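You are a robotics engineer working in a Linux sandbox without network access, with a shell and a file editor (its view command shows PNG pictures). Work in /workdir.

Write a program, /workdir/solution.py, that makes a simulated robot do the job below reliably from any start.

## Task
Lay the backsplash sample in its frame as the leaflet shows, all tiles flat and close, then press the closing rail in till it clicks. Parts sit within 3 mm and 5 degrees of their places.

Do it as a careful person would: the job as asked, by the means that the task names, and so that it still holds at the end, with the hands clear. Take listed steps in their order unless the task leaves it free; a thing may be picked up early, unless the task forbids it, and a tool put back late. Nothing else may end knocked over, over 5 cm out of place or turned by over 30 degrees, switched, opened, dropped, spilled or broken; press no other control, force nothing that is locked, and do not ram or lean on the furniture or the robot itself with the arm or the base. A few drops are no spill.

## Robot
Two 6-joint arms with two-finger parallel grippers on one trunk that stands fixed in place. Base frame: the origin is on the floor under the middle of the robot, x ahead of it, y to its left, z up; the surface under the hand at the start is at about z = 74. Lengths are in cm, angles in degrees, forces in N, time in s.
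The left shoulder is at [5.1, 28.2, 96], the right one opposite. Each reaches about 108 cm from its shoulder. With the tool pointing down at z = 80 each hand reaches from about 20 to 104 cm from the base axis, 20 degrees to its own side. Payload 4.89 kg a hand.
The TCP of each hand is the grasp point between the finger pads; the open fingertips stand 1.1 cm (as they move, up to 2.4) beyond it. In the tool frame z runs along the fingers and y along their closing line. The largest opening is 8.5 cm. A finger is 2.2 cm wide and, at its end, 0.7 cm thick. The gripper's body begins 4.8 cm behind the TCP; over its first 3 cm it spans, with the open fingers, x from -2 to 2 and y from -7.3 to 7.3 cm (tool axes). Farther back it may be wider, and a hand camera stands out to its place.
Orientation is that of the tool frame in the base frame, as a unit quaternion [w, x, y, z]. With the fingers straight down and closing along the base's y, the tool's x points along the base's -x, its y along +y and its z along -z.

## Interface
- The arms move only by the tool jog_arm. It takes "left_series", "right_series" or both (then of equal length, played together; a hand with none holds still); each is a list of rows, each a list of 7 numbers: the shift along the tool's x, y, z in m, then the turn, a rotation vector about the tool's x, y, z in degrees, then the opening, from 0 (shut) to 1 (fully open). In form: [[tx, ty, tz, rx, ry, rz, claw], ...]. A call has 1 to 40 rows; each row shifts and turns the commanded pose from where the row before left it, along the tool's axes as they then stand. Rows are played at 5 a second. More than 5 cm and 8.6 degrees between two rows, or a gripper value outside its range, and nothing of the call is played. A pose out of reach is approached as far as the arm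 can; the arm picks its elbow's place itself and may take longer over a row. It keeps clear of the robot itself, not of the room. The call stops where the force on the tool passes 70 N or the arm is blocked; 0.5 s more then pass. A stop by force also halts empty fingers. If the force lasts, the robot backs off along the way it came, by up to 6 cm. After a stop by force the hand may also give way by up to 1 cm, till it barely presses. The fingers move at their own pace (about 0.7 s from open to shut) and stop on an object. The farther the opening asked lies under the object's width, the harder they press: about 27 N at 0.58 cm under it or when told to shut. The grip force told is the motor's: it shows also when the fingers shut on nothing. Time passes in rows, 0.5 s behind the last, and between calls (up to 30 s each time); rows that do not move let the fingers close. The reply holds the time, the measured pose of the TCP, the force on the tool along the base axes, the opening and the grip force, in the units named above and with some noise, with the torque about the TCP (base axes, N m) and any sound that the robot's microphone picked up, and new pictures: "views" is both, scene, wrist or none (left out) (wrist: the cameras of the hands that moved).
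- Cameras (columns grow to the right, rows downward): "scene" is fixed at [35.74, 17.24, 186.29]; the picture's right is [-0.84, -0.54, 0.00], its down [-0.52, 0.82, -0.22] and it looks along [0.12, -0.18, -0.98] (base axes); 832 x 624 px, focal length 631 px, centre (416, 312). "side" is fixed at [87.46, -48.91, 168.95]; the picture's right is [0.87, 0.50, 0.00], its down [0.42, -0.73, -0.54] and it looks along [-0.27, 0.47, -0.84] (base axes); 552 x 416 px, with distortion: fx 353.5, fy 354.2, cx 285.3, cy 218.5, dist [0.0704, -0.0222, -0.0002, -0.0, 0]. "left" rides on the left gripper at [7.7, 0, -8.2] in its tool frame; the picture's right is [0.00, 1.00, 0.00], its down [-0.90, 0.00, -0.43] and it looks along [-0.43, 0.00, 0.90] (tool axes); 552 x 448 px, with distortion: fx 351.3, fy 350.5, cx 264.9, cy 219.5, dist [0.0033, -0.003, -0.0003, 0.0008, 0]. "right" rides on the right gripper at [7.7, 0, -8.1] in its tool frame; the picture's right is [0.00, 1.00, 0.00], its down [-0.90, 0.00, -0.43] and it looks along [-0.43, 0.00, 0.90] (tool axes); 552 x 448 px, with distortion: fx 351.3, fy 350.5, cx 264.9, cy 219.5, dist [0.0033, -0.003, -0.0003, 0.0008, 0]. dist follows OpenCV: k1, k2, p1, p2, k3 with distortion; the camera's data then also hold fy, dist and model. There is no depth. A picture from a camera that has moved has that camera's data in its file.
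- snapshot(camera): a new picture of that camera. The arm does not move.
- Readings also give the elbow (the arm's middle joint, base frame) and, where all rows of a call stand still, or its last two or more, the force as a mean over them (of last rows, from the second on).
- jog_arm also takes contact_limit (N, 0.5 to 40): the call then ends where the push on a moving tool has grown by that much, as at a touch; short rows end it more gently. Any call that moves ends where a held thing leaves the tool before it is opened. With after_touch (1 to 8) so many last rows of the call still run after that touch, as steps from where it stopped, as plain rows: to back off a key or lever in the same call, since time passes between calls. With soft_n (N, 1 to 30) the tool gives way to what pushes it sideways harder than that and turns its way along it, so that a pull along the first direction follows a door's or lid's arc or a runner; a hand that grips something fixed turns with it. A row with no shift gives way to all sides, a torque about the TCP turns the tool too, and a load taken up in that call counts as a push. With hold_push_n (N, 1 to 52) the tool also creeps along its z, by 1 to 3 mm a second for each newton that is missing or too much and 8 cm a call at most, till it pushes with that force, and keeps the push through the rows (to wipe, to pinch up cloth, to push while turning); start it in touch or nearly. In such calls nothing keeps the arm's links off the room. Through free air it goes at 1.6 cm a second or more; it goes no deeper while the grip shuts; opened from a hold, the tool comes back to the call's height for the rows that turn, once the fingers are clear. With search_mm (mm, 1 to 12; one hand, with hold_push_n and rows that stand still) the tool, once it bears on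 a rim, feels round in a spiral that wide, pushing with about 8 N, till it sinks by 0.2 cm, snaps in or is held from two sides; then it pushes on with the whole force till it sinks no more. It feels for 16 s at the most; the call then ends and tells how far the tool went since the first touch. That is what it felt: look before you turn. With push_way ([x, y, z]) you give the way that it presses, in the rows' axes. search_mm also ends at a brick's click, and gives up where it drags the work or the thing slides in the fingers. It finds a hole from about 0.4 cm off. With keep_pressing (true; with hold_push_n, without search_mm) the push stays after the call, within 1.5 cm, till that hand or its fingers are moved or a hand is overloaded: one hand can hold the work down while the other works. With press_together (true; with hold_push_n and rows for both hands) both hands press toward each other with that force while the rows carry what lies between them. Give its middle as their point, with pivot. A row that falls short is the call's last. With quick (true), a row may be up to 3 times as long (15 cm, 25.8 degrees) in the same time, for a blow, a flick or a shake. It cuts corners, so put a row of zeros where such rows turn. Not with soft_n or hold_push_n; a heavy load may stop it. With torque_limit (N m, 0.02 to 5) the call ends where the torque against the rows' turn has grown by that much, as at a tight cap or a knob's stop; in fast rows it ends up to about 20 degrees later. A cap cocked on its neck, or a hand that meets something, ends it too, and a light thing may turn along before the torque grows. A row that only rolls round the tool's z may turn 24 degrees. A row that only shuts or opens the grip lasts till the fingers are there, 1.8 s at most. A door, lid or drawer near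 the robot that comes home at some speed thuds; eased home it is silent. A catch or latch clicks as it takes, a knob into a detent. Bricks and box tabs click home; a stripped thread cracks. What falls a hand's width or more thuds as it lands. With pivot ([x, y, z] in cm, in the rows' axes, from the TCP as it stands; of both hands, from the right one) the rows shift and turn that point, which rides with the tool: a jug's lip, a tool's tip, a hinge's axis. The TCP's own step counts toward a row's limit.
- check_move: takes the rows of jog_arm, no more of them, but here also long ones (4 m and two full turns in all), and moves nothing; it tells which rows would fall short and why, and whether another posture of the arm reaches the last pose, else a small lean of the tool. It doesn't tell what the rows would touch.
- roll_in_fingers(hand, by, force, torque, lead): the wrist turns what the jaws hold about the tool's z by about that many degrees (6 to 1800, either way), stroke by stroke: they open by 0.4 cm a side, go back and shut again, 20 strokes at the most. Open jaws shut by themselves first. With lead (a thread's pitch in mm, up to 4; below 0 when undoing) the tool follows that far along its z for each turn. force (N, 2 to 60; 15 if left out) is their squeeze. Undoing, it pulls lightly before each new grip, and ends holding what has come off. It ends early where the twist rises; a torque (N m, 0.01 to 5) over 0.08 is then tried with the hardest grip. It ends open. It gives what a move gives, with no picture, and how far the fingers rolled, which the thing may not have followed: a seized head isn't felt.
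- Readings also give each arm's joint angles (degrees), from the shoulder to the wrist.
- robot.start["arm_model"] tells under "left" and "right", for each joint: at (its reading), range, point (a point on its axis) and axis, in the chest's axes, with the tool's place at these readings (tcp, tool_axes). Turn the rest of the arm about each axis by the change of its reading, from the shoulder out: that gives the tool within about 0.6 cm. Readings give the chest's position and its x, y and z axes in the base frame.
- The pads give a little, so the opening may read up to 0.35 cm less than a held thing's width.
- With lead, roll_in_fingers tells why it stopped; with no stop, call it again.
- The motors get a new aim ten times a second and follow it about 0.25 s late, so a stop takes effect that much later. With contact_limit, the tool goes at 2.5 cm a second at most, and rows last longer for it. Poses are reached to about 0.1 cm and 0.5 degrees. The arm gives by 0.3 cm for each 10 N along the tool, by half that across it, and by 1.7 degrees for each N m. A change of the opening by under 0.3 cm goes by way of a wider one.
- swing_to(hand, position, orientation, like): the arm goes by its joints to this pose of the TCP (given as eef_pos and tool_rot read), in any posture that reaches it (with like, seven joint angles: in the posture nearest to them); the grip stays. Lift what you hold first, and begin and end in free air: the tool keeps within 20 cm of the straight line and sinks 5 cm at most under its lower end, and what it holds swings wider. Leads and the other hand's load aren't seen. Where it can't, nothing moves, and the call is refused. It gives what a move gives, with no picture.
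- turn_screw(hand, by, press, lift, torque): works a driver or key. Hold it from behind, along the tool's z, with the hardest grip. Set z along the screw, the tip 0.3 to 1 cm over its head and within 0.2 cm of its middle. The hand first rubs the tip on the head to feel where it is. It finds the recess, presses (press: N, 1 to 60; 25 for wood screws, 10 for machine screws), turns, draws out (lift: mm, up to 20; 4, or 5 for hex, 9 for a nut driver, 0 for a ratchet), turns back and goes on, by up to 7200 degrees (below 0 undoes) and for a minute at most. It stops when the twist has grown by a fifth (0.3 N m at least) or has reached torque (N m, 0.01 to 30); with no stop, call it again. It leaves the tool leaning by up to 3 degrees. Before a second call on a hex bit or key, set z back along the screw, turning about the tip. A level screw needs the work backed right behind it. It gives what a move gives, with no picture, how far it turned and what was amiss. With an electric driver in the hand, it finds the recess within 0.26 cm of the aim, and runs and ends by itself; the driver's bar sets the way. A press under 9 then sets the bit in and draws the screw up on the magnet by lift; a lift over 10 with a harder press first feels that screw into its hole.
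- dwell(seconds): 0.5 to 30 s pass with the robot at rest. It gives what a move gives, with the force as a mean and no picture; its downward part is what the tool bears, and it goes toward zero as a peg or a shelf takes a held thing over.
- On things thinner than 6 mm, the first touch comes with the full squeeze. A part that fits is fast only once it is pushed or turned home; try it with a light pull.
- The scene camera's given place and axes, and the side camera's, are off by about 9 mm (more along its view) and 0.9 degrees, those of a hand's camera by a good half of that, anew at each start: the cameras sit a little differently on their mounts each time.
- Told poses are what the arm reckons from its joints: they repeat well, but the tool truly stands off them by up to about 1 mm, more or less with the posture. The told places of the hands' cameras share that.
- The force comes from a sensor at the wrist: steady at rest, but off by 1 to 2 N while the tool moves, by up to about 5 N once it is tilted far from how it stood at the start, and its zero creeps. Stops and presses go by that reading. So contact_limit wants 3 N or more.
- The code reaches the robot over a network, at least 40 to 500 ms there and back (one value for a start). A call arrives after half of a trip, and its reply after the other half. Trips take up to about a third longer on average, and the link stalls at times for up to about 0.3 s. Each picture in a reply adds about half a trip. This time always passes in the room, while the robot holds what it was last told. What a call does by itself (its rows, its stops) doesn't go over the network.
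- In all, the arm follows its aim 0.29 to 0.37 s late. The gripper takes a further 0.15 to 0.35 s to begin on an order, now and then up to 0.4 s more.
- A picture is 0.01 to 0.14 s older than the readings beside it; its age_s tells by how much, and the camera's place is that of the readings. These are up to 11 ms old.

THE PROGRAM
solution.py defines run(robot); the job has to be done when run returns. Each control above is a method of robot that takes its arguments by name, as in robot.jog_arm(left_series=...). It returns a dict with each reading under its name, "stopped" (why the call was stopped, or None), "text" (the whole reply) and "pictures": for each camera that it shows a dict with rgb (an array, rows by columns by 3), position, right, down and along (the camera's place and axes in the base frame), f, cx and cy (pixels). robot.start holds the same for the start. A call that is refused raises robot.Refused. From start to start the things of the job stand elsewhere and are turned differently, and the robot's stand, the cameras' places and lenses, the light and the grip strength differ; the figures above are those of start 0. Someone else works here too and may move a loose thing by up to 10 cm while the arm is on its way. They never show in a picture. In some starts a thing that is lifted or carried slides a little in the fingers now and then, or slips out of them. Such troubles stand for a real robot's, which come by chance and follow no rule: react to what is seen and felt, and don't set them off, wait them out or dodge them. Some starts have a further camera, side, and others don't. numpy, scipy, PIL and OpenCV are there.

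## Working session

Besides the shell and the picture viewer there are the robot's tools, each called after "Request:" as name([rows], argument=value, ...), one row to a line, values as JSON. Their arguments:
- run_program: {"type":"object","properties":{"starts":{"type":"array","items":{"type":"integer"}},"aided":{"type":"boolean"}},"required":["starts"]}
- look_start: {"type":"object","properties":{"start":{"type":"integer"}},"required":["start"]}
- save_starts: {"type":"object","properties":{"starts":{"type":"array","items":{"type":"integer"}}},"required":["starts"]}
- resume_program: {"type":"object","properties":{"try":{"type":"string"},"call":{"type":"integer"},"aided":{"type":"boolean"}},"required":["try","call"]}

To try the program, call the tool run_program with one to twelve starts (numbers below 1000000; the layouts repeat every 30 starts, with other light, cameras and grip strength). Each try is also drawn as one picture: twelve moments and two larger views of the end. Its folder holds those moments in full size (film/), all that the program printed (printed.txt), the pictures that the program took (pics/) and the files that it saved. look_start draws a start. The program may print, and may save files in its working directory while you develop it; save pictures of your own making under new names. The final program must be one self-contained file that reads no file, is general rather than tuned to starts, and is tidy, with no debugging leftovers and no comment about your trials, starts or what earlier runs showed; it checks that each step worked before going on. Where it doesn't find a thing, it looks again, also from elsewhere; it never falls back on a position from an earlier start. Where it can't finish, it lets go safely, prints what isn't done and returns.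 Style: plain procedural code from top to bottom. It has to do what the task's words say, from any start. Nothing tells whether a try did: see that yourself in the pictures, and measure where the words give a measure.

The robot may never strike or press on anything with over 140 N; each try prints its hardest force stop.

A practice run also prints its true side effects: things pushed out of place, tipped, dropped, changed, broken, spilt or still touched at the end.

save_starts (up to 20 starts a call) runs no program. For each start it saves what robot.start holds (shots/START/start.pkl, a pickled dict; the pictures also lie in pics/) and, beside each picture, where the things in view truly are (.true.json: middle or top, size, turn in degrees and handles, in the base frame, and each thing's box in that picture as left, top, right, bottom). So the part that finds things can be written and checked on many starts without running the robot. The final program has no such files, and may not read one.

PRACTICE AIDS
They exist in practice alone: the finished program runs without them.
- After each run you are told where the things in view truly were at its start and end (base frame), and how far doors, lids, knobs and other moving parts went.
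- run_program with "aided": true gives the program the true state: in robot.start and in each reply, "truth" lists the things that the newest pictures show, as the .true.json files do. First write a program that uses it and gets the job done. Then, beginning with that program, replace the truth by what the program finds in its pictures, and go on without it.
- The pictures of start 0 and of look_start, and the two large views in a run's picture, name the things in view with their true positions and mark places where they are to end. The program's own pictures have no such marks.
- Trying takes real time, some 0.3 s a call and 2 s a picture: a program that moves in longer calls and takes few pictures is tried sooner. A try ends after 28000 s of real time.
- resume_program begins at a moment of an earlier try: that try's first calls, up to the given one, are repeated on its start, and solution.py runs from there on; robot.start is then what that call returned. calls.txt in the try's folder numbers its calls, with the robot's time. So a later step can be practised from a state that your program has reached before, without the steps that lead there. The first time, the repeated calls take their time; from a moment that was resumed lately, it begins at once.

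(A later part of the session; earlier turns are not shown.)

View /workdir/runs/032_start478/film.png

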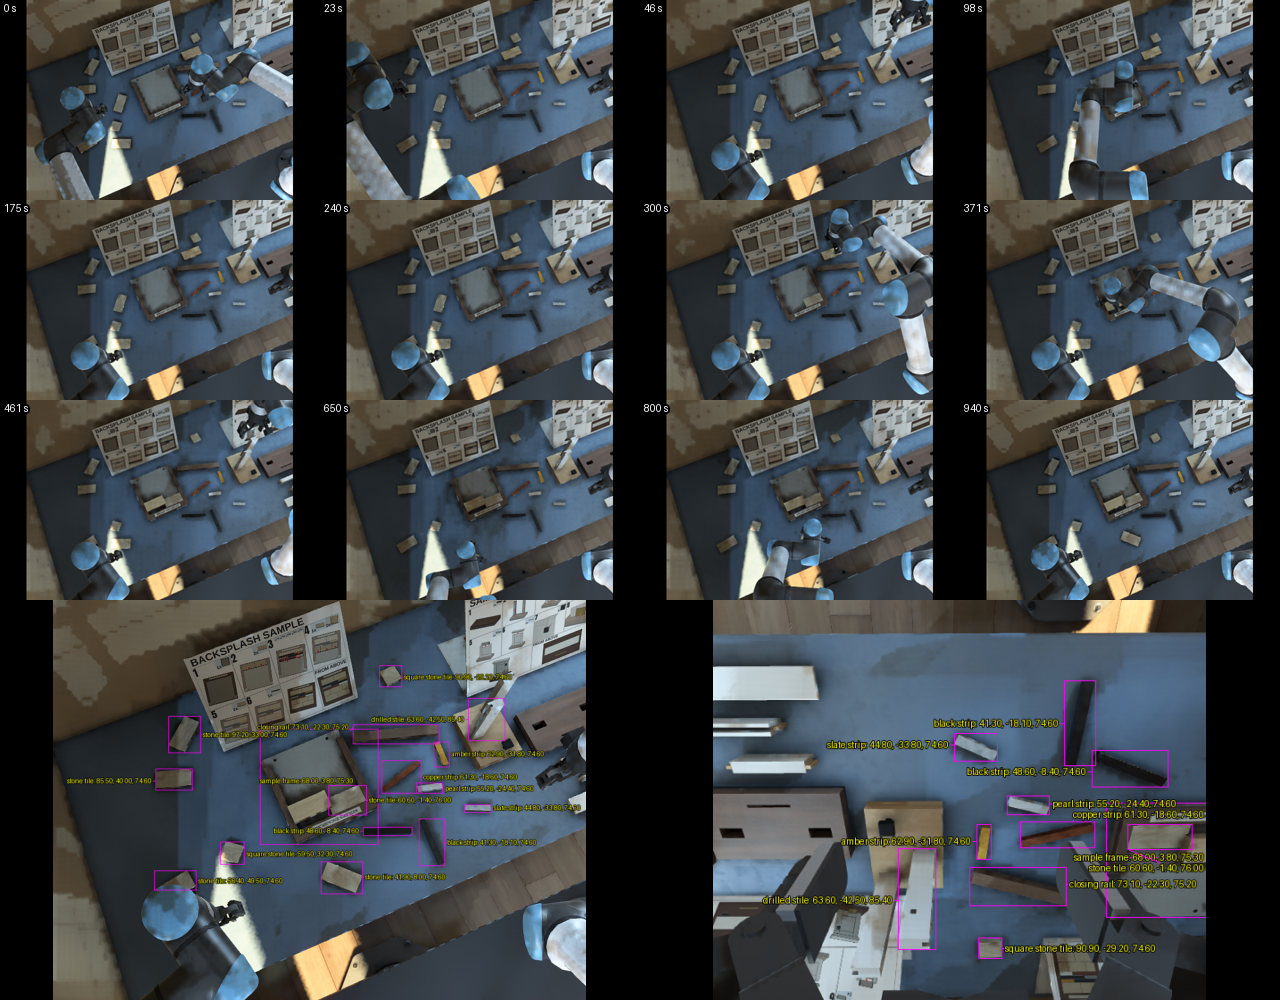

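```bash
cd /workdir && cat build.sh && wc -l src/* && cat src/a_geometry.py src/b_vision.py
```

```text
#!/bin/bash
# build.sh [final | experiment-file]
cd /workdir; cat src/[a-y]_*.py > main.py
if [ "$1" = final ]; then python3 strip.py; else cat main.py dev_tail.py $1 > solution.py; fi
  143 src/a_geometry.py
  373 src/b_vision.py
  176 src/c_arms.py
  333 src/d_finding.py
  224 src/e_picking.py
  173 src/f_laying.py
   55 src/g_run.py
 1477 total
"""Lay the backsplash sample in its frame and press the closing rail in.

Lengths are in cm, angles in degrees, forces in N. A pose is a 4x4 matrix. The frame's own axes are u (to the
right as the leaflet draws it) and v (toward the label). A part's own origin is the middle of its underside.
"""
from collections import Counter
from contextlib import suppress
from types import SimpleNamespace

import cv2
import numpy as np
from scipy import ndimage
from scipy.optimize import linprog
from scipy.spatial.transform import Rotation

HANDS = ("left", "right")
TABLE = 74.0

# The frame: board, header, two side walls and label, each a box given by its low and its high corner.
FLOOR, WALL_TOP, FIELD = 1.38, 2.7, 10.03
FRAME = np.array([[(-12, -12.9, 0), (12, 12.9, FLOOR)],
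                  [(-12, FIELD, FLOOR), (12, 12.9, WALL_TOP)],
                  [(-12, -FIELD, FLOOR), (-FIELD, FIELD, WALL_TOP)],
                  [(FIELD, -FIELD, FLOOR), (12, FIELD, WALL_TOP)],
                  [(-7.56, 10.68, FLOOR), (7.56, 12.36, WALL_TOP)]])

SIZE = {"stone": (9.98, 4.98, 1.2), "square": (4.98, 4.98, 1.2), "black": (12.98, 1.63, 1.2),
        "copper": (12.98, 1.63, 1.2), "amber": (6.98, 1.63, 1.2), "slate": (6.98, 1.63, 1.2),
        "pearl": (6.98, 1.63, 1.2), "rail": (24, 2.8, 1.6)}

# Weights on log red, green and blue that make a part stand out brighter than the blue table and its shadows.
LIGHT, WARM, DARK, BROWN = (1.2, 0, -0.2), (0.8, 0, -0.7), (0, 0, -1.0), (1.8, -1.5, 0)
TINT = {"stone": LIGHT, "square": LIGHT, "slate": LIGHT, "pearl": LIGHT,
        "amber": WARM, "copper": WARM, "rail": WARM, "black": DARK}

# Each kind's log red over the table's, log red - green and log blue - red; and the edge score of a clear find.
COLOUR = {"stone": (0.66, 0.05, -0.2), "square": (0.7, 0.05, -0.2), "black": (-0.7, 0, 0.05),
          "copper": (0.2, 0.46, -0.72), "amber": (0.6, 0.24, -0.96), "slate": (0.4, -0.08, 0.15),
          "pearl": (0.86, -0.07, 0.12), "rail": (0.26, 0.16, -0.28)}
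CLEAREST = {"stone": 0.9, "square": 0.9, "black": 0.7, "copper": 0.75, "amber": 0.85, "slate": 0.7, "pearl": 0.85,
            "rail": 0.5}
PEGS, RAIL_FOOT = 0.9, 1.6
HOLDER = np.array([(-5.5, -2.5, -RAIL_FOOT), (5.5, 2.5, 0)])

# The leaflet's rows from the label on, each from left to right.
PATTERN = (("stone", "stone"), ("black", "amber"), ("slate", "black"), ("copper", "pearl"),
           ("square", "stone", "square"), ("stone", "stone"))
JOINT = 0.015


# ---------------------------------------------------------------- poses

def make_pose(position=(0, 0, 0), turn=(0, 0, 0)):
    pose = np.eye(4)
    pose[:3, :3] = Rotation.from_rotvec(turn, degrees=True).as_matrix()
    pose[:3, 3] = position
    return pose


def flat_pose(x, y, z, yaw):
    return make_pose((x, y, z), (0, 0, yaw))


def moved(pose, step):
    """The pose after a shift (step[:3]) and a turn (step[3:]) along its own axes."""
    return pose @ make_pose(step[:3], step[3:])


def shifted(pose, shift):
    """The pose after a shift along the base axes."""
    return make_pose(shift) @ pose


def step_between(a, b):
    local = np.linalg.inv(a) @ b
    return np.r_[local[:3, 3], Rotation.from_matrix(local[:3, :3]).as_rotvec(degrees=True)]


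def apply(pose, points):
    return np.asarray(points, float) @ pose[:3, :3].T + pose[:3, 3]


def yaw_of(pose):
    return np.degrees(np.arctan2(-pose[0, 1], pose[1, 1]))


def wrap(angle, period=360):
    return (angle + period / 2) % period - period / 2


def tool_down(position, yaw, lean=0):
    """Fingers down. At yaw 0 the camera is on the robot's side; lean swings the fingertips away from it."""
    return flat_pose(*position, yaw) @ make_pose(turn=(0, 180 - lean, 0))


def tip_depth(opening):
    """How far the fingertips stand beyond the TCP."""
    return np.interp(opening, (0, 2.5, 3.85, 5.1, 5.9, 7.25, 8.5), (2.38, 2.37, 2.24, 2.04, 1.87, 1.52, 1.08))


def make_part(kind, pose, **more):
    return SimpleNamespace(kind=kind, size=SIZE[kind], pose=pose, **more)


def body_of(part):
    length, width, height = part.size
    return np.array([[(-length / 2, -width / 2, 0), (length / 2, width / 2, height)]])


def corners(box):
    return np.array([(x, y, z) for x in box[:, 0] for y in box[:, 1] for z in box[:, 2]])


def distance_to(points, pose, box):
    """Level distance from points to a box's footprint; below zero inside it."""
    local = apply(np.linalg.inv(pose), points)[..., :2]
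    out = np.maximum(box[0, :2] - local, local - box[1, :2])
    return np.linalg.norm(np.maximum(out, 0), axis=-1) + np.minimum(out.max(-1), 0)


def list_places():
    """Each part in laying order, with its pose in the frame and whether it closes a row."""
    places, v = [], FIELD
    for row in PATTERN:
        u, width = -FIELD, SIZE[row[0]][1]
        v -= JOINT + width
        for index, kind in enumerate(row):
            length, last = SIZE[kind][0], index == len(row) - 1
            middle = FIELD - length / 2 if last else u + length / 2
            places.append(make_part(kind, flat_pose(middle, v + width / 2, FLOOR, 0), last=last))
            u += length
    return places + [make_part("rail", flat_pose(0, -11.5, FLOOR, 0), last=False)]


PLACES = list_places()


def obstacles(job):
    """The frame and all known parts, as (boxes, pose)."""
    return ([(FRAME, job.frame)] + [(body_of(part), job.frame @ part.pose) for part in job.laid]
            + [(body_of(part), part.pose) for part in job.loose])


# ---------------------------------------------------------------- pictures

def tool_pose(reading, hand):
    w, x, y, z = reading[hand + "_tool_rot"]
    return make_pose(reading[hand + "_eef_pos"], Rotation.from_quat((x, y, z, w)).as_rotvec(degrees=True))


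def told_mount(reading, hand):
    picture = reading["pictures"][hand]
    axes = Rotation.from_matrix(np.array([picture[k] for k in ("right", "down", "along")]).T)
    return np.linalg.inv(tool_pose(reading, hand)) @ make_pose(picture["position"], axes.as_rotvec(degrees=True))


def make_view(reading, hand, mounts):
    """A hand camera's picture with all that is needed to measure in it. mounts is shared and refined later."""
    picture = reading["pictures"][hand]
    log = np.log(cv2.GaussianBlur(np.asarray(picture["rgb"], np.float32), (0, 0), 0.7) + 12)
    return {"hand": hand, "mounts": mounts, "tool": tool_pose(reading, hand), "opening": reading[hand + "_width"],
            "log": log, "focal": (picture["f"], picture.get("fy", picture["f"])),
            "centre": (picture["cx"], picture["cy"]), "dist": picture.get("dist", np.zeros(5))}


def camera_of(view):
    return view["tool"] @ view["mounts"][view["hand"]]


def project(view, points, camera=None):
    camera = camera_of(view) if camera is None else camera
    local = (points - camera[:3, 3]) @ camera[:3, :3]
    ray = np.clip(local[..., :2] / np.maximum(local[..., 2:], 0.5), -2, 2)
    a, b = ray[..., 0], ray[..., 1]
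    k1, k2, p1, p2, k3 = view["dist"]
    r = a * a + b * b
    gain = 1 + r * (k1 + r * (k2 + r * k3))
    bent = np.stack([a * gain + 2 * p1 * a * b + p2 * (r + 2 * a * a),
                     b * gain + 2 * p2 * a * b + p1 * (r + 2 * b * b)], -1)
    return bent * view["focal"] + view["centre"]


def sample(image, pixels):
    pixels = np.asarray(pixels, np.float32)
    sheet = pixels.reshape(-1, pixels.shape[-2], 2)
    return cv2.remap(image, sheet, None, cv2.INTER_LINEAR).reshape(pixels.shape[:-1] + image.shape[2:])


def unhidden(view, margin=5):
    """1 where the picture shows the scene, 0 on the hand's own fingers and along the border."""
    half, tip = view["opening"] / 2, tip_depth(view["opening"])
    mask = np.zeros(view["log"].shape[:2], np.float32)
    mask[4:-4, 4:-4] = 1
    for side in (-1, 1):
        for box in ([(-1.1, half, tip - 3.8), (1.1, half + 0.7, tip)],
                    [(-0.8, half, tip - 3.5), (0.8, half + 1.4, tip - 0.7)],
                    [(-1.4, half, tip - 6.0), (1.4, half + 2.0, tip - 3.5)],
                    [(-1.4, half, tip - 6.5), (1.4, half + 4.5, tip - 4.0)]):
            outline = project(view, apply(view["tool"], corners(np.array(box)) * (1, side, 1)))
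            outline = cv2.convexHull(np.round(outline).astype(np.int32))
            cv2.fillConvexPoly(mask, outline, 0)
            cv2.polylines(mask, [outline], True, 0, 2 * margin)
    return mask


# ---------------------------------------------------------------- fitting boxes to the edges in pictures

def make_shape(boxes, tint=None, outline=True, rims=False, margin=5):
    """What to look for: the boxes' outline, the rims of their tops, or both; brighter in tint than their
    surroundings, or with any contrast; and no nearer to the fingers than margin px."""
    return SimpleNamespace(boxes=boxes, tint=tint, outline=outline, rims=rims, margin=margin)


def shape_of(part, tint=None, rims=False):
    """A part's shape in pictures, where blur makes a dark part look a little smaller than it is."""
    inset = 0.07 * (TINT[part.kind] == DARK)
    return make_shape(body_of(part) + inset * np.array([(1, 1, 0), (-1, -1, 0)]), tint, rims=rims)


FRAME_OUTLINE = make_shape(FRAME[:4], BROWN, margin=25)
FRAME_RIMS = make_shape(FRAME, outline=False, rims=True, margin=8)


def blocked(eye, points, boxes):
    """Which points a box hides from the eye (all in the boxes' axes)."""
    way = points - eye + 1e-9
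    hits = (boxes[:, :, None] + np.array([0.02, -0.02])[:, None, None] - eye) / way
    enter, leave = hits.min(1).max(-1), hits.max(1).min(-1)
    return ((enter < leave) & (enter < 1) & (leave > 0)).any(0)


def outline_points(view, shape, pose, others=(), spacing=7):
    """Points on a shape's visible edges: their place, outward normal in the picture, and edge number."""
    eye = camera_of(view)[:3, 3]
    local_eye = apply(np.linalg.inv(pose), eye)
    points, alongs, outs, numbers = [], [], [], []
    for index, box in enumerate(shape.boxes):
        facing = np.array([local_eye < box[0], local_eye > box[1]])
        for axis in range(3):
            a, b = (axis + 1) % 3, (axis + 2) % 3
            for i, j in ((0, 0), (0, 1), (1, 0), (1, 1)):
                on_top = (a, i) == (2, 1) or (b, j) == (2, 1)
                if not ((shape.rims and on_top) or (shape.outline and facing[i, a] != facing[j, b])):
                    continue
                ends = box.copy()
                ends[:, a], ends[:, b] = box[i, a], box[j, b]
                count = int(np.linalg.norm(np.diff(project(view, apply(pose, ends)), axis=0)) / spacing)
                share = (np.arange(1, count) / max(count, 1))[:, None]
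                points += list(ends[0] + share * (ends[1] - ends[0]))
                alongs += [np.eye(3)[axis]] * len(share)
                out = np.eye(3)[a] * (2 * i - 1) + np.eye(3)[b] * (2 * j - 1)
                outs += [out * (1, 1, not on_top)] * len(share)
                numbers += [12 * index + 4 * axis + 2 * i + j] * len(share)
    if not points:
        return np.zeros((0, 3)), np.zeros((0, 2)), np.zeros(0, int)
    points, numbers = np.array(points), np.array(numbers)
    world = apply(pose, points)
    pixels = project(view, world)
    along = project(view, apply(pose, points + 0.01 * np.array(alongs))) - pixels
    out = project(view, apply(pose, points + 0.01 * np.array(outs))) - pixels
    normals = along[:, ::-1] * (1, -1) / (np.linalg.norm(along, axis=1, keepdims=True) + 1e-12)
    normals *= np.sign((normals * out).sum(1, keepdims=True))
    seen = (sample(unhidden(view, shape.margin), pixels) > 0.99) & ~blocked(local_eye, points, shape.boxes)
    for other_boxes, other_pose in others:
        into = np.linalg.inv(other_pose)
        seen &= ~blocked(apply(into, eye), apply(into, world), other_boxes)
    return points[seen], normals[seen], numbers[seen]


def edge_profiles(view, pixels, normals, reach, tint):
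    """Edge strength from -reach to reach px along each normal, in steps of half a pixel."""
    across = np.arange(-2 * reach - 2, 2 * reach + 3) / 2
    spots = pixels[:, None] + across[:, None] * normals[:, None]
    along = normals[:, None, ::-1] * (1, -1)
    colours = np.mean([sample(view["log"], spots + k * along) for k in range(-3, 4)], 0)
    fall = (colours[:, :-4] - colours[:, 4:]) / 2
    strength = np.linalg.norm(fall, axis=2) / 1.5 if tint is None else np.maximum(fall @ tint, 0)
    return strength * sample(unhidden(view, 1), spots[:, 2:-2])


def nearest_edges(profiles, reach):
    """The offset of the best edge in each profile, and its strength (0 where there is none)."""
    offsets = np.arange(-2 * reach + 1, 2 * reach) / 2
    before, here, after = profiles[:, :-2], profiles[:, 1:-1], profiles[:, 2:]
    peaks = here * ((here >= before) & (here > after) & (here > 0.02))
    best = np.arange(len(here)), np.argmax(peaks * np.exp(-(offsets / reach) ** 2), 1)
    bend = np.minimum(before[best] - 2 * here[best] + after[best], -1e-6)
    return offsets[best[1]] + np.clip((before[best] - after[best]) / bend / 4, -0.25, 0.25), peaks[best]


def search_pose(views, shape, pose, steps, others=()):
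    """Of the poses that the given steps lead to, the one whose outline lies on the most edges."""
    score = np.zeros(len(steps))
    for view in views:
        points, normals, _ = outline_points(view, shape, pose, others, spacing=10)
        if not len(points):
            continue
        pixels = project(view, apply(pose, points))
        rates = [((project(view, apply(moved(pose, 0.01 * e), points)) - pixels) * normals).sum(1) * 100
                 for e in np.eye(6)]
        offsets = steps @ np.array(rates)
        reach = int(np.abs(offsets).max()) + 2
        profiles = edge_profiles(view, pixels, normals, reach, shape.tint)
        profiles = ndimage.gaussian_filter1d(profiles / (profiles + 0.08), 2, axis=1)
        score += profiles[np.arange(len(points)), np.round(2 * (offsets + reach)).astype(int)].sum(1)
    return moved(pose, steps[np.argmax(score)])


def step_grid(*spans):
    """All steps on a grid; each span is (axis, limit, pitch)."""
    values = [np.zeros(1)] * 6
    for axis, limit, pitch in spans:
        values[axis] = np.arange(-round(limit / pitch), round(limit / pitch) + 1) * pitch
    return np.stack(np.meshgrid(*values), -1).reshape(-1, 6)


def solve(marks, pose, slack, step, scale):
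    """The step of the pose (first six) and of the camera mount (last six) that lays points on their marks."""
    def misfit(x):
        there = moved(pose, x[:6])
        return np.concatenate([((project(view, apply(there, points), moved(camera_of(view), x[6:])) - found)
                                * normals).sum(1) for view, points, found, normals, _ in marks])

    free = np.flatnonzero(slack)
    weight = np.concatenate([mark[4] for mark in marks])
    step = step.copy()
    for _ in range(4):
        error = misfit(step)
        rates = np.array([(misfit(step + 1e-3 * np.eye(12)[k]) - error) * 1e3 for k in free])
        weighted = rates * weight / (1 + (error / scale) ** 2)
        prior = 1 / slack[free] ** 2
        step[free] -= np.linalg.solve(weighted @ rates.T + np.diag(prior), weighted @ error + prior * step[free])
    return step, misfit(step)


def fit_pose(views, shape, pose, slack, reaches=(5, 3, 2, 2), others=()):
    """Refine a pose on the pictures' edges. slack tells how far each of its six axes may be off; with six more
    values the camera's mount is refined too. Returns the pose and, for each edge, how much of it was found."""
    slack = np.r_[slack, np.zeros(12 - len(slack))]
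    step, support = np.zeros(12), {}
    for reach in reaches:
        now = moved(pose, step[:6])
        marks, numbers = [], []
        for view in views:
            points, normals, number = outline_points(view, shape, now, others)
            if len(points):
                pixels = project(view, apply(now, points))
                profiles = edge_profiles(view, pixels, normals, reach + 1, shape.tint)
                offsets, strength = nearest_edges(profiles, reach + 1)
                marks.append((view, points, pixels + offsets[:, None] * normals, normals, strength / (strength + 0.06)))
                numbers.append(number)
        if not marks:
            return pose, {}
        step, error = solve(marks, pose, slack, step, max(0.6, reach / 4))
        if slack[6:].any():
            mounts, hand = views[0]["mounts"], views[0]["hand"]
            mounts[hand], step[6:] = moved(mounts[hand], step[6:]), 0
        good = (np.abs(error) < 1.3) & (np.concatenate([mark[4] for mark in marks]) > 0.3)
        numbers = np.concatenate(numbers)
        support = {k: (good[numbers == k].sum(), (numbers == k).sum()) for k in np.unique(numbers)}
    return moved(pose, step[:6]), support


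def share_found(support):
    found, sought = np.sum([(0, 0), *support.values()], 0)
    return found / max(sought, 4)


def found_both_ways(support, least):
    """The share found of the edges along x, or of those along y if that is less. Under least points don't count."""
    counts = [np.sum([(0, 0)] + [count for edge, count in support.items() if edge % 12 // 4 == axis], 0)
              for axis in (0, 1)]
    return min([found / sought for found, sought in counts if sought >= least], default=1.0)


def best_both_ways(support):
    """The share found of the best edge along x, or of the best along y if that is less."""
    return min(max([found / sought for edge, (found, sought) in support.items()
                    if edge % 12 // 4 == axis and sought >= 2], default=1.0) for axis in (0, 1))


# ---------------------------------------------------------------- finding things on the table

def table_grid(low, high, pitch):
    return np.stack(np.meshgrid(np.arange(low[0], high[0], pitch), np.arange(low[1], high[1], pitch),
                                indexing="ij"), -1)


def from_above(view, grid, z, margin=5):
    """The picture laid onto the level plane at height z, and how much each cell of it can be trusted."""
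    points = np.concatenate([grid, np.full(grid.shape[:2] + (1,), z)], -1)
    pixels = project(view, points)
    ray = camera_of(view)[:3, 3] - points
    sharpness = (ray[..., 2] / (ray ** 2).sum(-1) * 46) ** 2 * (ray[..., 2] > 0.5 * np.linalg.norm(ray, axis=-1))
    return sample(view["log"], pixels), ((sample(unhidden(view, margin), pixels) > 0.99) * sharpness).astype("f")


def frame_guesses(views, grid):
    """Likely poses of the frame: where its U of brown walls matches best, in each quarter turn."""
    pitch = grid[1, 0, 0] - grid[0, 0, 0]
    total, trust = 0, 1e-3
    for view in views:
        colours, weight = from_above(view, grid, TABLE + WALL_TOP, 25)
        total, trust = total + weight * np.clip(colours[..., 0] - colours[..., 1], -0.2, 0.35), trust + weight
    redness = total / trust
    seen = (trust > 0.01).astype("f")
    around = cv2.GaussianBlur(redness * seen, (0, 0), 3 / pitch) / (cv2.GaussianBlur(seen, (0, 0), 3 / pitch) + 1e-3)
    redness = (np.clip(redness - around, -0.12, 0.12) * seen).astype("f")
    patch = table_grid((-20, -20), (20.01, 20.01), pitch)
    patch = np.concatenate([patch, np.zeros(patch.shape[:2] + (1,))], -1)
    found = []
    for yaw in range(0, 360, 4):
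        gap = np.min([distance_to(patch, flat_pose(0, 0, 0, yaw), box) for box in FRAME[1:4]], 0)
        wall, beside = gap < 0.1, (gap > 0.6) & (gap < 2.5)
        match = cv2.filter2D(redness, -1, (wall / wall.sum() - beside / beside.sum()).astype("f"),
                             borderType=cv2.BORDER_CONSTANT)
        found.append((match.max(), yaw, grid[np.unravel_index(match.argmax(), match.shape)]))
    guesses = []
    for match, yaw, place in sorted(found, key=lambda item: -item[0]):
        if all(abs(wrap(yaw - yaw_of(pose))) > 45 for pose in guesses):
            guesses.append(flat_pose(*place, TABLE, yaw))
    return guesses[:4]


def fit_frame_roughly(view, pose, others=()):
    """The frame in one picture from a camera whose mount may still be off."""
    steps = step_grid((0, 2.4, 0.15), (1, 2.4, 0.15), (2, 1.0, 0.5), (5, 4, 1))
    pose = search_pose([view], FRAME_OUTLINE, pose, steps, others)
    return fit_pose([view], FRAME_OUTLINE, pose, (1, 1, 1, 0.5, 0.5, 2), (8, 6, 4, 3), others)


def frame_evidence(views, pose):
    """How many points on the frame's edges the pictures show."""
    return sum(good for view in views for good, _ in fit_frame_roughly(view, pose)[1].values())


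def calibrate(views, far_views, pose):
    """Refine a hand camera's mount from pictures of the frame taken with the hand turned different ways."""
    marks = []
    points = np.vstack([corners(box) for box in FRAME[:2]])
    for view in views:
        seen, support = fit_frame_roughly(view, pose)
        for normal in np.eye(2):
            marks.append((view, points, project(view, apply(seen, points)), np.tile(normal, (len(points), 1)),
                          np.full(len(points), share_found(support) ** 4)))
    slack = np.array([2, 2, 0, 0, 0, 3, 0.6, 0.6, 0.6, 0.4, 0.4, 0.4])
    step, _ = solve(marks, pose, slack, np.zeros(12), 10)
    mounts, hand = views[0]["mounts"], views[0]["hand"]
    mounts[hand] = moved(mounts[hand], step[6:])
    pose, _ = fit_pose(views, FRAME_OUTLINE, moved(pose, step[:6]), slack, (8, 5, 4, 3))
    return fit_pose(views + far_views, FRAME_RIMS, pose, slack / 2, (4, 3, 2, 2))


def edge_maps(views, grid, heights, tints):
    """The pictures' mean gradients in each tint, at the height of a part's top. And for each picture: the cells that
    it shows, what changes there at the height of the part's foot, and the way to the eye."""
    pitch = grid[1, 0, 0] - grid[0, 0, 0]
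    tops, trust, feet = 0, 0.02, []
    for view in views:
        (foot, weight), (top, top_weight) = (from_above(view, grid, z) for z in heights)
        weight = cv2.erode(np.minimum(weight, top_weight), np.ones((5, 5)))[..., None, None]
        foot, top = (cv2.GaussianBlur(colours, (0, 0), 0.18 / pitch) @ np.float32(tints).T for colours in (foot, top))
        foot, top = (weight * np.stack(np.gradient(shades, pitch, axis=(0, 1)), -1) for shades in (foot, top))
        tops, trust = tops + top, trust + weight
        for seen in ndimage.find_objects(np.uint8(weight[..., 0, 0] > 0)):
            feet.append((seen, foot[seen] - top[seen], np.float32(camera_of(view)[:2, 3] - grid[seen])))
    for seen, change, _ in feet:
        change /= trust[seen]
    return tops / trust, feet


def outline_guesses(views, grid, kinds, foot, count=12, any_contrast=False, faint=False):
    """For each kind, the places where four edges of its size and contrast close a rectangle: (score, pose).
    The search for faint outlines also counts weak edges, and is not put off by strong ones that cross them."""
    pitch = grid[1, 0, 0] - grid[0, 0, 0]
    tints = sorted({TINT[kind] for kind in kinds})
    tops, feet = edge_maps(views, grid, (foot, foot + SIZE[kinds[0]][2]), tints)
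    side = int(np.hypot(*grid.shape[:2])) + 2
    best = {kind: np.zeros(grid.shape[:2] + (2,), "f") for kind in kinds}
    for yaw in range(0, 180, 3):
        turn = cv2.getRotationMatrix2D(((grid.shape[1] - 1) / 2, (grid.shape[0] - 1) / 2), -yaw, 1)
        turn[:, 2] += (side - grid.shape[1]) / 2, (side - grid.shape[0]) / 2
        falls = []
        for angle in np.radians(yaw + np.array([0, 90, 180, 270])):
            normal, slope = np.float32([np.cos(angle), np.sin(angle)]), tops.copy()
            for seen, change, eye in feet:
                slope[seen] += change * (eye @ normal > 0)[..., None, None]
            fall = -(slope[..., 0] * normal[0] + slope[..., 1] * normal[1])
            if faint:
                edges = np.tanh(np.maximum(fall, 0) / 0.25) * (fall ** 2 / ((slope ** 2).sum(-1) + 1e-6)) ** 4
            else:
                edges = np.tanh(fall / 0.7)
            falls.append(cv2.warpAffine(edges, turn, (side, side)).reshape(side, side, -1))
        for kind in kinds:
            length, width = np.array(SIZE[kind][:2]) / pitch
            sides = []
            for k, fall in enumerate(falls):
                span, away = (width, length / 2) if k % 2 == 0 else (length, width / 2)
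                box = (int(span * 0.85) | 1, 1)[::1 if k % 2 == 0 else -1]
                shift = np.float32([(1, 0, away * (0, 1, 0, -1)[k]), (0, 1, away * (1, 0, -1, 0)[k])])
                edge = cv2.blur(fall[..., tints.index(TINT[kind])], box)
                sides.append(cv2.warpAffine(np.abs(edge) if any_contrast else edge, shift, (side, side),
                                            flags=cv2.INTER_LINEAR | cv2.WARP_INVERSE_MAP))
            score = cv2.warpAffine(0.6 * np.mean(sides, 0) + 0.4 * np.min(sides, 0), turn, grid.shape[1::-1],
                                   flags=cv2.INTER_LINEAR | cv2.WARP_INVERSE_MAP)
            better = score > best[kind][..., 0]
            best[kind][better] = np.stack([score[better], np.full(better.sum(), yaw)], -1)
    guesses = {}
    for kind, table in best.items():
        peaks = (table[..., 0] == ndimage.maximum_filter(table[..., 0], int(2.5 / pitch))) & (table[..., 0] > 0.2)
        order = np.argsort(-table[peaks][:, 0])[:count]
        guesses[kind] = [(score, flat_pose(*place, foot, yaw))
                         for (score, yaw), place in zip(table[peaks][order], grid[peaks][order])]
    return guesses
```

```bash
cd /workdir && cat src/d_finding.py
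```

```text
# ---------------------------------------------------------------- looking round

# Where the left hand looks from (x, y, height over the table, lean); the right hand mirrors it.
LOW_SPOTS = ((46, 20, 38, -12), (74, 20, 38, 0), (66, 40, 38, -8))
HIGH_SPOTS = ((70, 38, 50, -12), (62, 31, 50, -12), (62, 40, 50, -12), (50, 32, 50, -12))
OTHER_SPOTS = ((42, 36, 32, -12), (50, 6, 32, -12), (64, 26, 34, -5), (80, 8, 36, 0), (82, 34, 36, 0))
TALLEST = 30
GREYS = ("slate", "pearl")


def survey(job, spots):
    """Pictures of the whole table from high up, by each hand on its side."""
    views = []
    for hand in HANDS:
        take_turn(job, hand)
        for x, y, height, lean in spots:
            travel(job, hand, tool_down((x, y * side_of(hand), TABLE + height), 0, lean), FULL_OPENING)
            views.append(look(job, hand))
    return views


def calibrate_hand(job, hand, far_views, guesses):
    """Measure the frame and the hand camera's mount together, starting from each guess at the frame's pose.
    False if the frame's edges were not all there."""
    take_turn(job, hand)
    views = []
    for yaw, height, back in ((0, 26, 4), (90, 17, 1), (0, 17, 6), (-90, 17, 1)):
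        goal = tool_down(job.frame[:3, 3] + (0, 0, height), yaw * side_of(hand))
        travel(job, hand, moved(goal, (back, 0, 0, 0, 0, 0)), FULL_OPENING)
        views.append(look(job, hand))
    mount, fits = job.mounts[hand], []
    for guess in guesses:
        pose, support = calibrate(views, [view for view in far_views if view["hand"] == hand], guess)
        fits.append((share_found(support), pose, job.mounts[hand]))
        job.mounts[hand] = mount
    share, pose, mount = max(fits, key=lambda fit: fit[0])
    note("calibrated", hand, step_between(job.frame, pose)[[0, 1, 5]], step_between(job.mounts[hand], mount), *[fit[0] for fit in fits], frame=pose)
    if share > 0.65:
        job.frame, job.mounts[hand] = pose, mount
    return share > 0.65


def locate_frame(job, views):
    """Find the frame in a survey, and measure from close by, with each hand, where it is and which way round."""
    guesses = frame_guesses(views, table_grid(MAP_LOW, MAP_HIGH, 0.5))
    job.frame = max(guesses, key=lambda pose: frame_evidence(views, pose))
    note("found", job.frame[:2, 3], yaw_of(job.frame), frame=job.frame, views=[v.get('call') for v in views])
    guesses = frame_guesses(views, table_grid(job.frame[:2, 3] - 19, job.frame[:2, 3] + 19, 0.5))
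    return calibrate_hand(job, "right", views, guesses) and calibrate_hand(job, "left", views, [job.frame])


def blueness(colours, seen):
    """Blue over red, as a share of the table's; and log red over the table's."""
    red, blue = colours[..., 0], colours[..., 2] - colours[..., 0]
    table = seen & (blue >= np.percentile(blue[seen], 75))
    return blue / max(np.median(blue[table]), 0.2), red - np.median(red[table])


def table_cells():
    grid = table_grid(MAP_LOW, MAP_HIGH, 1.0)
    return np.dstack([grid, np.full(grid.shape[:2], TABLE)])


def bare_table(views, glare=np.inf):
    """For each cell, the share of the pictures that show it as bare table: blue, grey where a shadow falls, or
    brighter than glare."""
    grid = table_grid(MAP_LOW, MAP_HIGH, 1.0)
    bare, count = np.zeros(grid.shape[:2]), np.zeros(grid.shape[:2])
    for view in views:
        colours, weight = from_above(view, grid, TABLE)
        if weight.any():
            blue, red = blueness(colours, weight > 0)
            like_table = (blue > 0.5) | ((red < 0.2) & (blue > -0.15)) | (red > glare)
            bare += ndimage.binary_opening((weight > 0) & like_table)
            count += weight > 0
    return bare / np.maximum(count, 1)


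def surface_heights(view, partners, step=3):
    """For every third pixel, the greatest height at which it matches pictures taken from nearby (999: unknown)."""
    camera, mask = camera_of(view), unhidden(view)[::step, ::step] > 0.99
    rows, columns = np.mgrid[:view["log"].shape[0]:step, :view["log"].shape[1]:step]
    rays = np.dstack([(np.dstack([columns, rows]) - view["centre"]) / view["focal"], np.ones(rows.shape)])
    rays = rays @ camera[:3, :3].T
    pictures = [np.where(unhidden(other)[..., None] > 0, cv2.GaussianBlur(other["log"], (0, 0), 1.5), np.nan)
                for other in [view] + partners]
    heights, costs = np.arange(TABLE, TABLE + TALLEST, 0.6), []
    for z in heights:
        points = camera[:3, 3] + rays * (z - camera[2, 3]) / rays[..., 2:]
        gaps = [sample(log, project(other, points)) - pictures[0][::step, ::step]
                for other, log in zip(partners, pictures[1:])]
        if z == TABLE:
            gains = [np.nanmedian(gap, (0, 1)) for gap in gaps]
        gaps = [cv2.blur(np.fmin(np.abs(gap - gain).max(-1), 0.3), (3, 3)) for gap, gain in zip(gaps, gains)]
        costs.append(np.sort(gaps, 0)[:2].mean(0))
    least = np.min(costs, 0)
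    top = np.where(np.array(costs) < 1.3 * least + 0.005, heights[:, None, None], 0).max(0)
    top = ndimage.maximum_filter(np.where(least < 0.06, top, 999), 3)
    blue, red = blueness(view["log"][::step, ::step], mask)
    table = ndimage.binary_opening(mask & (blue > 0.45) & (red < 0.35), np.ones((3, 3)))
    return np.where(table, TABLE, top).astype("f")


def measure_heights(views):
    """For each square cm, how high things may stand on it: what is left when the space that the pictures see through
    is carved away. Beyond the table a wall may stand."""
    cells, surfaces = table_cells(), []
    for view in views:
        partners = sorted((other for other in views if other["hand"] == view["hand"] and other is not view),
                          key=lambda other: np.linalg.norm(camera_of(other) - camera_of(view)))
        surfaces.append(surface_heights(view, partners[:4]))
    heights = np.full(cells.shape[:2], TALLEST)
    for z in range(TALLEST - 1, -1, -1):
        for view, surface in zip(views, surfaces):
            pixels = (project(view, cells + (0, 0, z + 0.5)) / 3).astype("f")
            heights[cv2.remap(surface, pixels, None, cv2.INTER_NEAREST, borderValue=999) < TABLE + z + 0.5] = z
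    bare = ndimage.binary_opening(bare_table(views) > 0.5, iterations=2)
    heights[bare] = 0
    table = np.zeros(cells.shape[:2], np.uint8)
    cv2.fillConvexPoly(table, cv2.convexHull(np.argwhere(bare)[:, ::-1].astype(np.int32)), 1)
    heights[table == 0] = 99
    heights[(cells[..., 0] < 45) & (np.abs(cells[..., 1]) < 57)] = 0
    note("room", heights=heights)
    return heights


def map_room(job, heights):
    """Keep, for each cubic cm, the distance to the nearest tall thing. The frame and the parts are known to be low,
    though their plain faces tell the pictures little of their height."""
    gaps = np.min([distance_to(table_cells(), pose, boxes[0]) for boxes, pose in obstacles(job)], 0)
    things, _ = ndimage.label((heights > 5) & (gaps > 1.5))
    heights = np.where((things > 0) & np.isin(things, things[gaps > 4]), heights, 0)
    solid = np.arange(2 * TALLEST) < heights[..., None]
    job.room = ndimage.distance_transform_edt(~solid) - ndimage.distance_transform_edt(solid)


def ring_round(kind, pose):
    x, y = SIZE[kind][0] / 2, SIZE[kind][1] / 2
    return apply(pose, [(a * x, b * (y + 1.8), 0) for a in np.linspace(-1, 1, 8) for b in (-1, 1)]
                 + [(a * (x + 1.8), b * y, 0) for a in (-1, 1) for b in (-1, 0, 1)])


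def bare_round(bare, kind, pose):
    """The share of a part's surroundings that is bare table."""
    return np.mean(ndimage.map_coordinates(bare, (ring_round(kind, pose)[:, :2] - MAP_LOW).T, order=0) > 0.4)


def colour_of(views, kind, pose):
    """A part's red brightness over its surroundings, its hue (red - green, blue - red), and how blotchy it is."""
    length, width, height = SIZE[kind]
    along, across = np.linspace(-1, 1, 9), np.linspace(-1, 1, 3)
    top = apply(pose, [(x * (length / 2 - 0.6), y * (width / 2 - 0.5), height) for x in along for y in across])
    found = []
    for view in views:
        mask, inside, around = unhidden(view), project(view, top), project(view, ring_round(kind, pose))
        inside, around = (pixels[sample(mask, pixels) > 0.99] for pixels in (inside, around))
        if len(inside) > 15 and len(around) > 8:
            colours = sample(view["log"], inside)
            red, green, blue = np.median(colours, 0)
            found.append((red - np.median(sample(view["log"], around)[:, 0]), red - green, blue - red,
                          colours[:, 0].std()))
    return np.median(found, 0) if found else np.full(4, 9.0)


def colour_misfit(kind, colour):
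    """How far a colour is from the kind's own, with or without a sheen that washes out its hue."""
    expected = np.array([(1, 1, 1, 0), (1, 0.7, 0.7, 0)]) * (*COLOUR[kind], 0)
    off = np.abs(colour - expected) - (0.12, 0.07, 0.15, 0.12)
    return min(np.maximum(off, 0) @ (0.7, 2.0, 1.2, 1.0))


def misses_at(job, pose):
    """How often a close look has found no part here."""
    return sum(np.linalg.norm((pose - missed)[:2, 3]) < 1.5 for missed in job.missed)


def doubt_about(job, pose):
    """What a find's score loses for lying deep inside a tall thing, and where parts have been missed before."""
    headroom = ndimage.map_coordinates(job.room, (apply(pose, [(0, 0, 8)]) - (*MAP_LOW, TABLE)).T, order=1)[0]
    return 0.3 * max(-2 - headroom, 0) + 0.04 * misses_at(job, pose) ** 2


def lies_free(job, part):
    spine = apply(part.pose, [(x * part.size[0], 0, 0) for x in (-0.3, 0, 0.3)])
    return all(distance_to(spine, pose, boxes[0]).min() > 0.3 for boxes, pose in obstacles(job))


def missing_kinds(job):
    """The kinds of the parts that are neither laid nor known to lie about, the broadest first."""
    missing = Counter(place.kind for place in PLACES) - Counter(part.kind for part in job.laid + job.loose)
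    return sorted(missing.elements(), key=lambda kind: -SIZE[kind][0] * SIZE[kind][1])


def take_stock(job, views):
    """Note where the parts that are not yet laid lie on the table. True if the pictures show all of them plainly."""
    job.loose = []
    wanted, grid = missing_kinds(job), table_grid(MAP_LOW, MAP_HIGH, 0.25)
    bare, guesses = bare_table(views), {}
    for kinds, foot in ((set(wanted) - {"rail"}, TABLE), (set(wanted) & {"rail"}, TABLE + RAIL_FOOT)):
        if kinds:
            guesses.update(outline_guesses(views, grid, sorted(kinds), foot))
    rated = []
    for kind in guesses:
        for score, pose in guesses[kind]:
            colour = colour_of(views, kind, pose)
            score = score / CLEAREST[kind] - colour_misfit(kind, colour) - doubt_about(job, pose)
            score -= 0.8 * max(0.7 - bare_round(bare, kind, pose), 0)
            if score > 0.5:
                rated.append(make_part(kind, pose, score=score, brightness=colour[0], flat=True))
    for part in sorted(rated, key=lambda part: -part.score):
        alike = GREYS if part.kind in GREYS else (part.kind,)
        if sum(kind in alike for kind in wanted) > sum(other.kind in alike for other in job.loose):
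            job.loose += [part] if lies_free(job, part) else []
    greys = sorted((part for part in job.loose if part.kind in GREYS), key=lambda part: part.brightness)
    if len(greys) == 2:
        greys[0].kind, greys[1].kind = GREYS
    note("parts", len(job.loose), missing_kinds(job), *["%s(%.0f,%.0f)%.2f" % (p.kind, *p.pose[:2, 3], p.score) for p in job.loose[::-1]], rated=rated, parts=list(job.loose), views=[v.get('call') for v in views], frame=job.frame)
    return not missing_kinds(job) and all(part.score > 0.6 for part in job.loose)


def find_faint(job, views, kind):
    """Look for a part by its rim alone, as a patch of light can wash out its colour and half of its outline."""
    foot, usually_bare = (TABLE + RAIL_FOOT, 0.4) if kind == "rail" else (TABLE, 0.8)
    bare, parts = bare_table(views, glare=0.7), []
    for _, pose in outline_guesses(views, table_grid(MAP_LOW, MAP_HIGH, 0.25), [kind], foot, 40, faint=True)[kind]:
        part = make_part(kind, pose, flat=True)
        doubt = doubt_about(job, pose) + 1.5 * max(usually_bare - bare_round(bare, kind, pose), 0)
        if doubt < 0.5 and lies_free(job, part):
            shape = make_shape(body_of(part), TINT[kind], outline=False, rims=True)
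            part.pose, support = fit_pose(views, shape, pose, (0.3, 0.3, 0, 0, 0, 2), (3, 2))
            part.score = (share_found(support) + found_both_ways(support, 1)) / 2 - doubt
            parts.append(part)
    note("faint", kind, *["(%.1f,%.1f)%.2f" % (*p.pose[:2, 3], p.score) for p in sorted(parts, key=lambda p: -p.score)[:4]])
    job.loose += sorted((part for part in parts if part.score > 0.48), key=lambda part: part.score)[-1:]


def follow_frame(job, views, others):
    """Refit the frame in close pictures. False if it is no longer near where it was."""
    pose = job.frame
    for _ in range(2):
        pose, support = fit_pose(views, FRAME_RIMS, pose, (0.1, 0.1, 0, 0, 0, 0.5), (4, 3, 2), others)
        note("frame", step_between(job.frame, pose)[[0, 1, 5]], found_both_ways(support, 20), support=support, view=views[0], fits=[(FRAME_RIMS, pose)], others=others, before=job.frame)
        if found_both_ways(support, 20) > 0.48:
            job.frame = pose
            return True
        pose = search_pose(views, FRAME_RIMS, job.frame, step_grid((0, 1, 0.07), (1, 1, 0.07), (5, 3, 0.5)), others)
    return False


def look_again(job):
    """Survey the table anew, and from other spots too if a part is still missing or in doubt."""
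    views = survey(job, LOW_SPOTS)
    if not follow_frame(job, views, obstacles(job)[1:]):
        locate_frame(job, views)
    if not take_stock(job, views):
        views += survey(job, OTHER_SPOTS)
        take_stock(job, views)
    for kind in missing_kinds(job):
        find_faint(job, views, kind)


def settle(part, things):
    """The pose in which a part at this spot comes to rest on the table and on the things under it."""
    level = flat_pose(*part.pose[:2, 3], TABLE, yaw_of(part.pose))
    x, y = (np.linspace(0.25 - size / 2, size / 2 - 0.25, int(3 * size)) for size in part.size[:2])
    spots = np.array([(a, b, 1) for a in x for b in y])
    ground = np.max([np.where(distance_to(apply(level, spots), pose, box) < 0, pose[2, 3] + box[1, 2], TABLE)
                     for boxes, pose in things for box in boxes], 0)
    slope_x, slope_y, height = linprog((0, 0, 1), -spots, TABLE - ground, bounds=(None, None)).x
    return level @ make_pose((0, 0, height), np.degrees(np.arctan((slope_y, -slope_x, 0))))


def fit_fallen(views, kind, point, things):
    """Parts of this kind that may lie near a point, tilted, on their side or on other things, each with a score."""
    length, width, height = SIZE[kind]
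    grid = table_grid(point[:2] - 12 - length / 2, point[:2] + 12 + length / 2, 0.25)
    guesses = []
    for foot in (0, 0.7, FLOOR, 2.0, WALL_TOP):
        guesses += outline_guesses(views, grid, [kind], TABLE + foot, 8, any_contrast=True)[kind]
    guesses = [pose for _, pose in sorted(guesses, key=lambda guess: -guess[0])
               if settle(make_part(kind, pose), things)[2, 3] < pose[2, 3] + 0.8]
    if kind == "rail":
        ways, slack = [(SIZE[kind], roll) for roll in (0, 30, -30)], (0.5, 0.5, 0.5, 3, 8, 4)
    else:
        ways, slack = [(SIZE[kind], 0)] + [((length, height, width), 0)] * (width < 2), (0.5, 0.5, 0, 0, 0, 4)
    parts = []
    for guess in guesses[:12]:
        for size, roll in ways:
            part = SimpleNamespace(kind=kind, size=size, pose=moved(guess, (0, 0, 0, roll, 0, 0)))
            for reaches in ((8, 6), (4, 3), (3, 2)):
                part.pose = part.pose if kind == "rail" else settle(part, things)
                part.pose, support = fit_pose(views, shape_of(part), part.pose, slack, reaches, things)
            colour = colour_of(views, kind, part.pose)
            colour[0] = max(COLOUR[kind][0], colour[0] - 0.3)
            known = any(np.linalg.norm((pose - part.pose)[:2, 3]) < 1.2 for _, pose in things[1:])
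            part.score = (share_found(support) + found_both_ways(support, 3) - colour_misfit(kind, colour)) / 2
            sunk = (settle(part, things) - part.pose)[2, 3]
            part.score -= 0.15 * known + 0.4 * max(sunk - 0.5, 0)
            level = size == SIZE[kind] and part.pose[2, 2] > np.cos(np.radians(2))
            part.flat = level and (kind == "rail" or part.pose[2, 3] < TABLE + 0.1)
            parts.append(part)
    note("fit fallen", *["%s%s %.2f" % (p.pose[:3, 3].round(1), p.size[1], p.score) for p in sorted(parts, key=lambda p: -p.score)[:3]], parts=parts)
    return parts


def find_fallen(job, kind, last_pose, least):
    """Look from three sides for a part near where it was last. False if nothing there scores that much."""
    point = np.r_[last_pose[:2, 3], TABLE + FLOOR]
    rise(job, job.hand, max(TABLE + 12 - job.aim[job.hand][2, 3], 0))
    views = [look_at(job, job.hand, point, 31, yaw, 0.3) for yaw in (-120, 0, 120)]
    follow_frame(job, views, obstacles(job)[1:])
    note("fallen", kind, last_pose[:3, 3], fallen=(kind, last_pose, [v['call'] for v in views], obstacles(job), job.frame))
    parts = fit_fallen(views, kind, point, obstacles(job))
    for part in parts:
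        part.score -= doubt_about(job, part.pose) + on_its_side(part) * 0.15 * (1 + misses_at(job, part.pose))
    found = sorted((part for part in parts if part.score > least), key=lambda part: part.score)[-1:]
    job.loose += found
    return bool(found)


def recover(job, kind, last_pose):
    """Find a part again: near where it was last, else anywhere on the table, else in the frame. The second time
    round, a doubtful find near where it was last will do."""
    print("Looking for the", kind, "part.")
    for least in (0.62, 0.38):
        if last_pose is not None and find_fallen(job, kind, last_pose, least):
            return
        look_again(job)
        if any(part.kind == kind for part in job.loose) or find_fallen(job, kind, job.frame, 0.66):
            return
    raise Stuck(f"no {kind} part was found")
```

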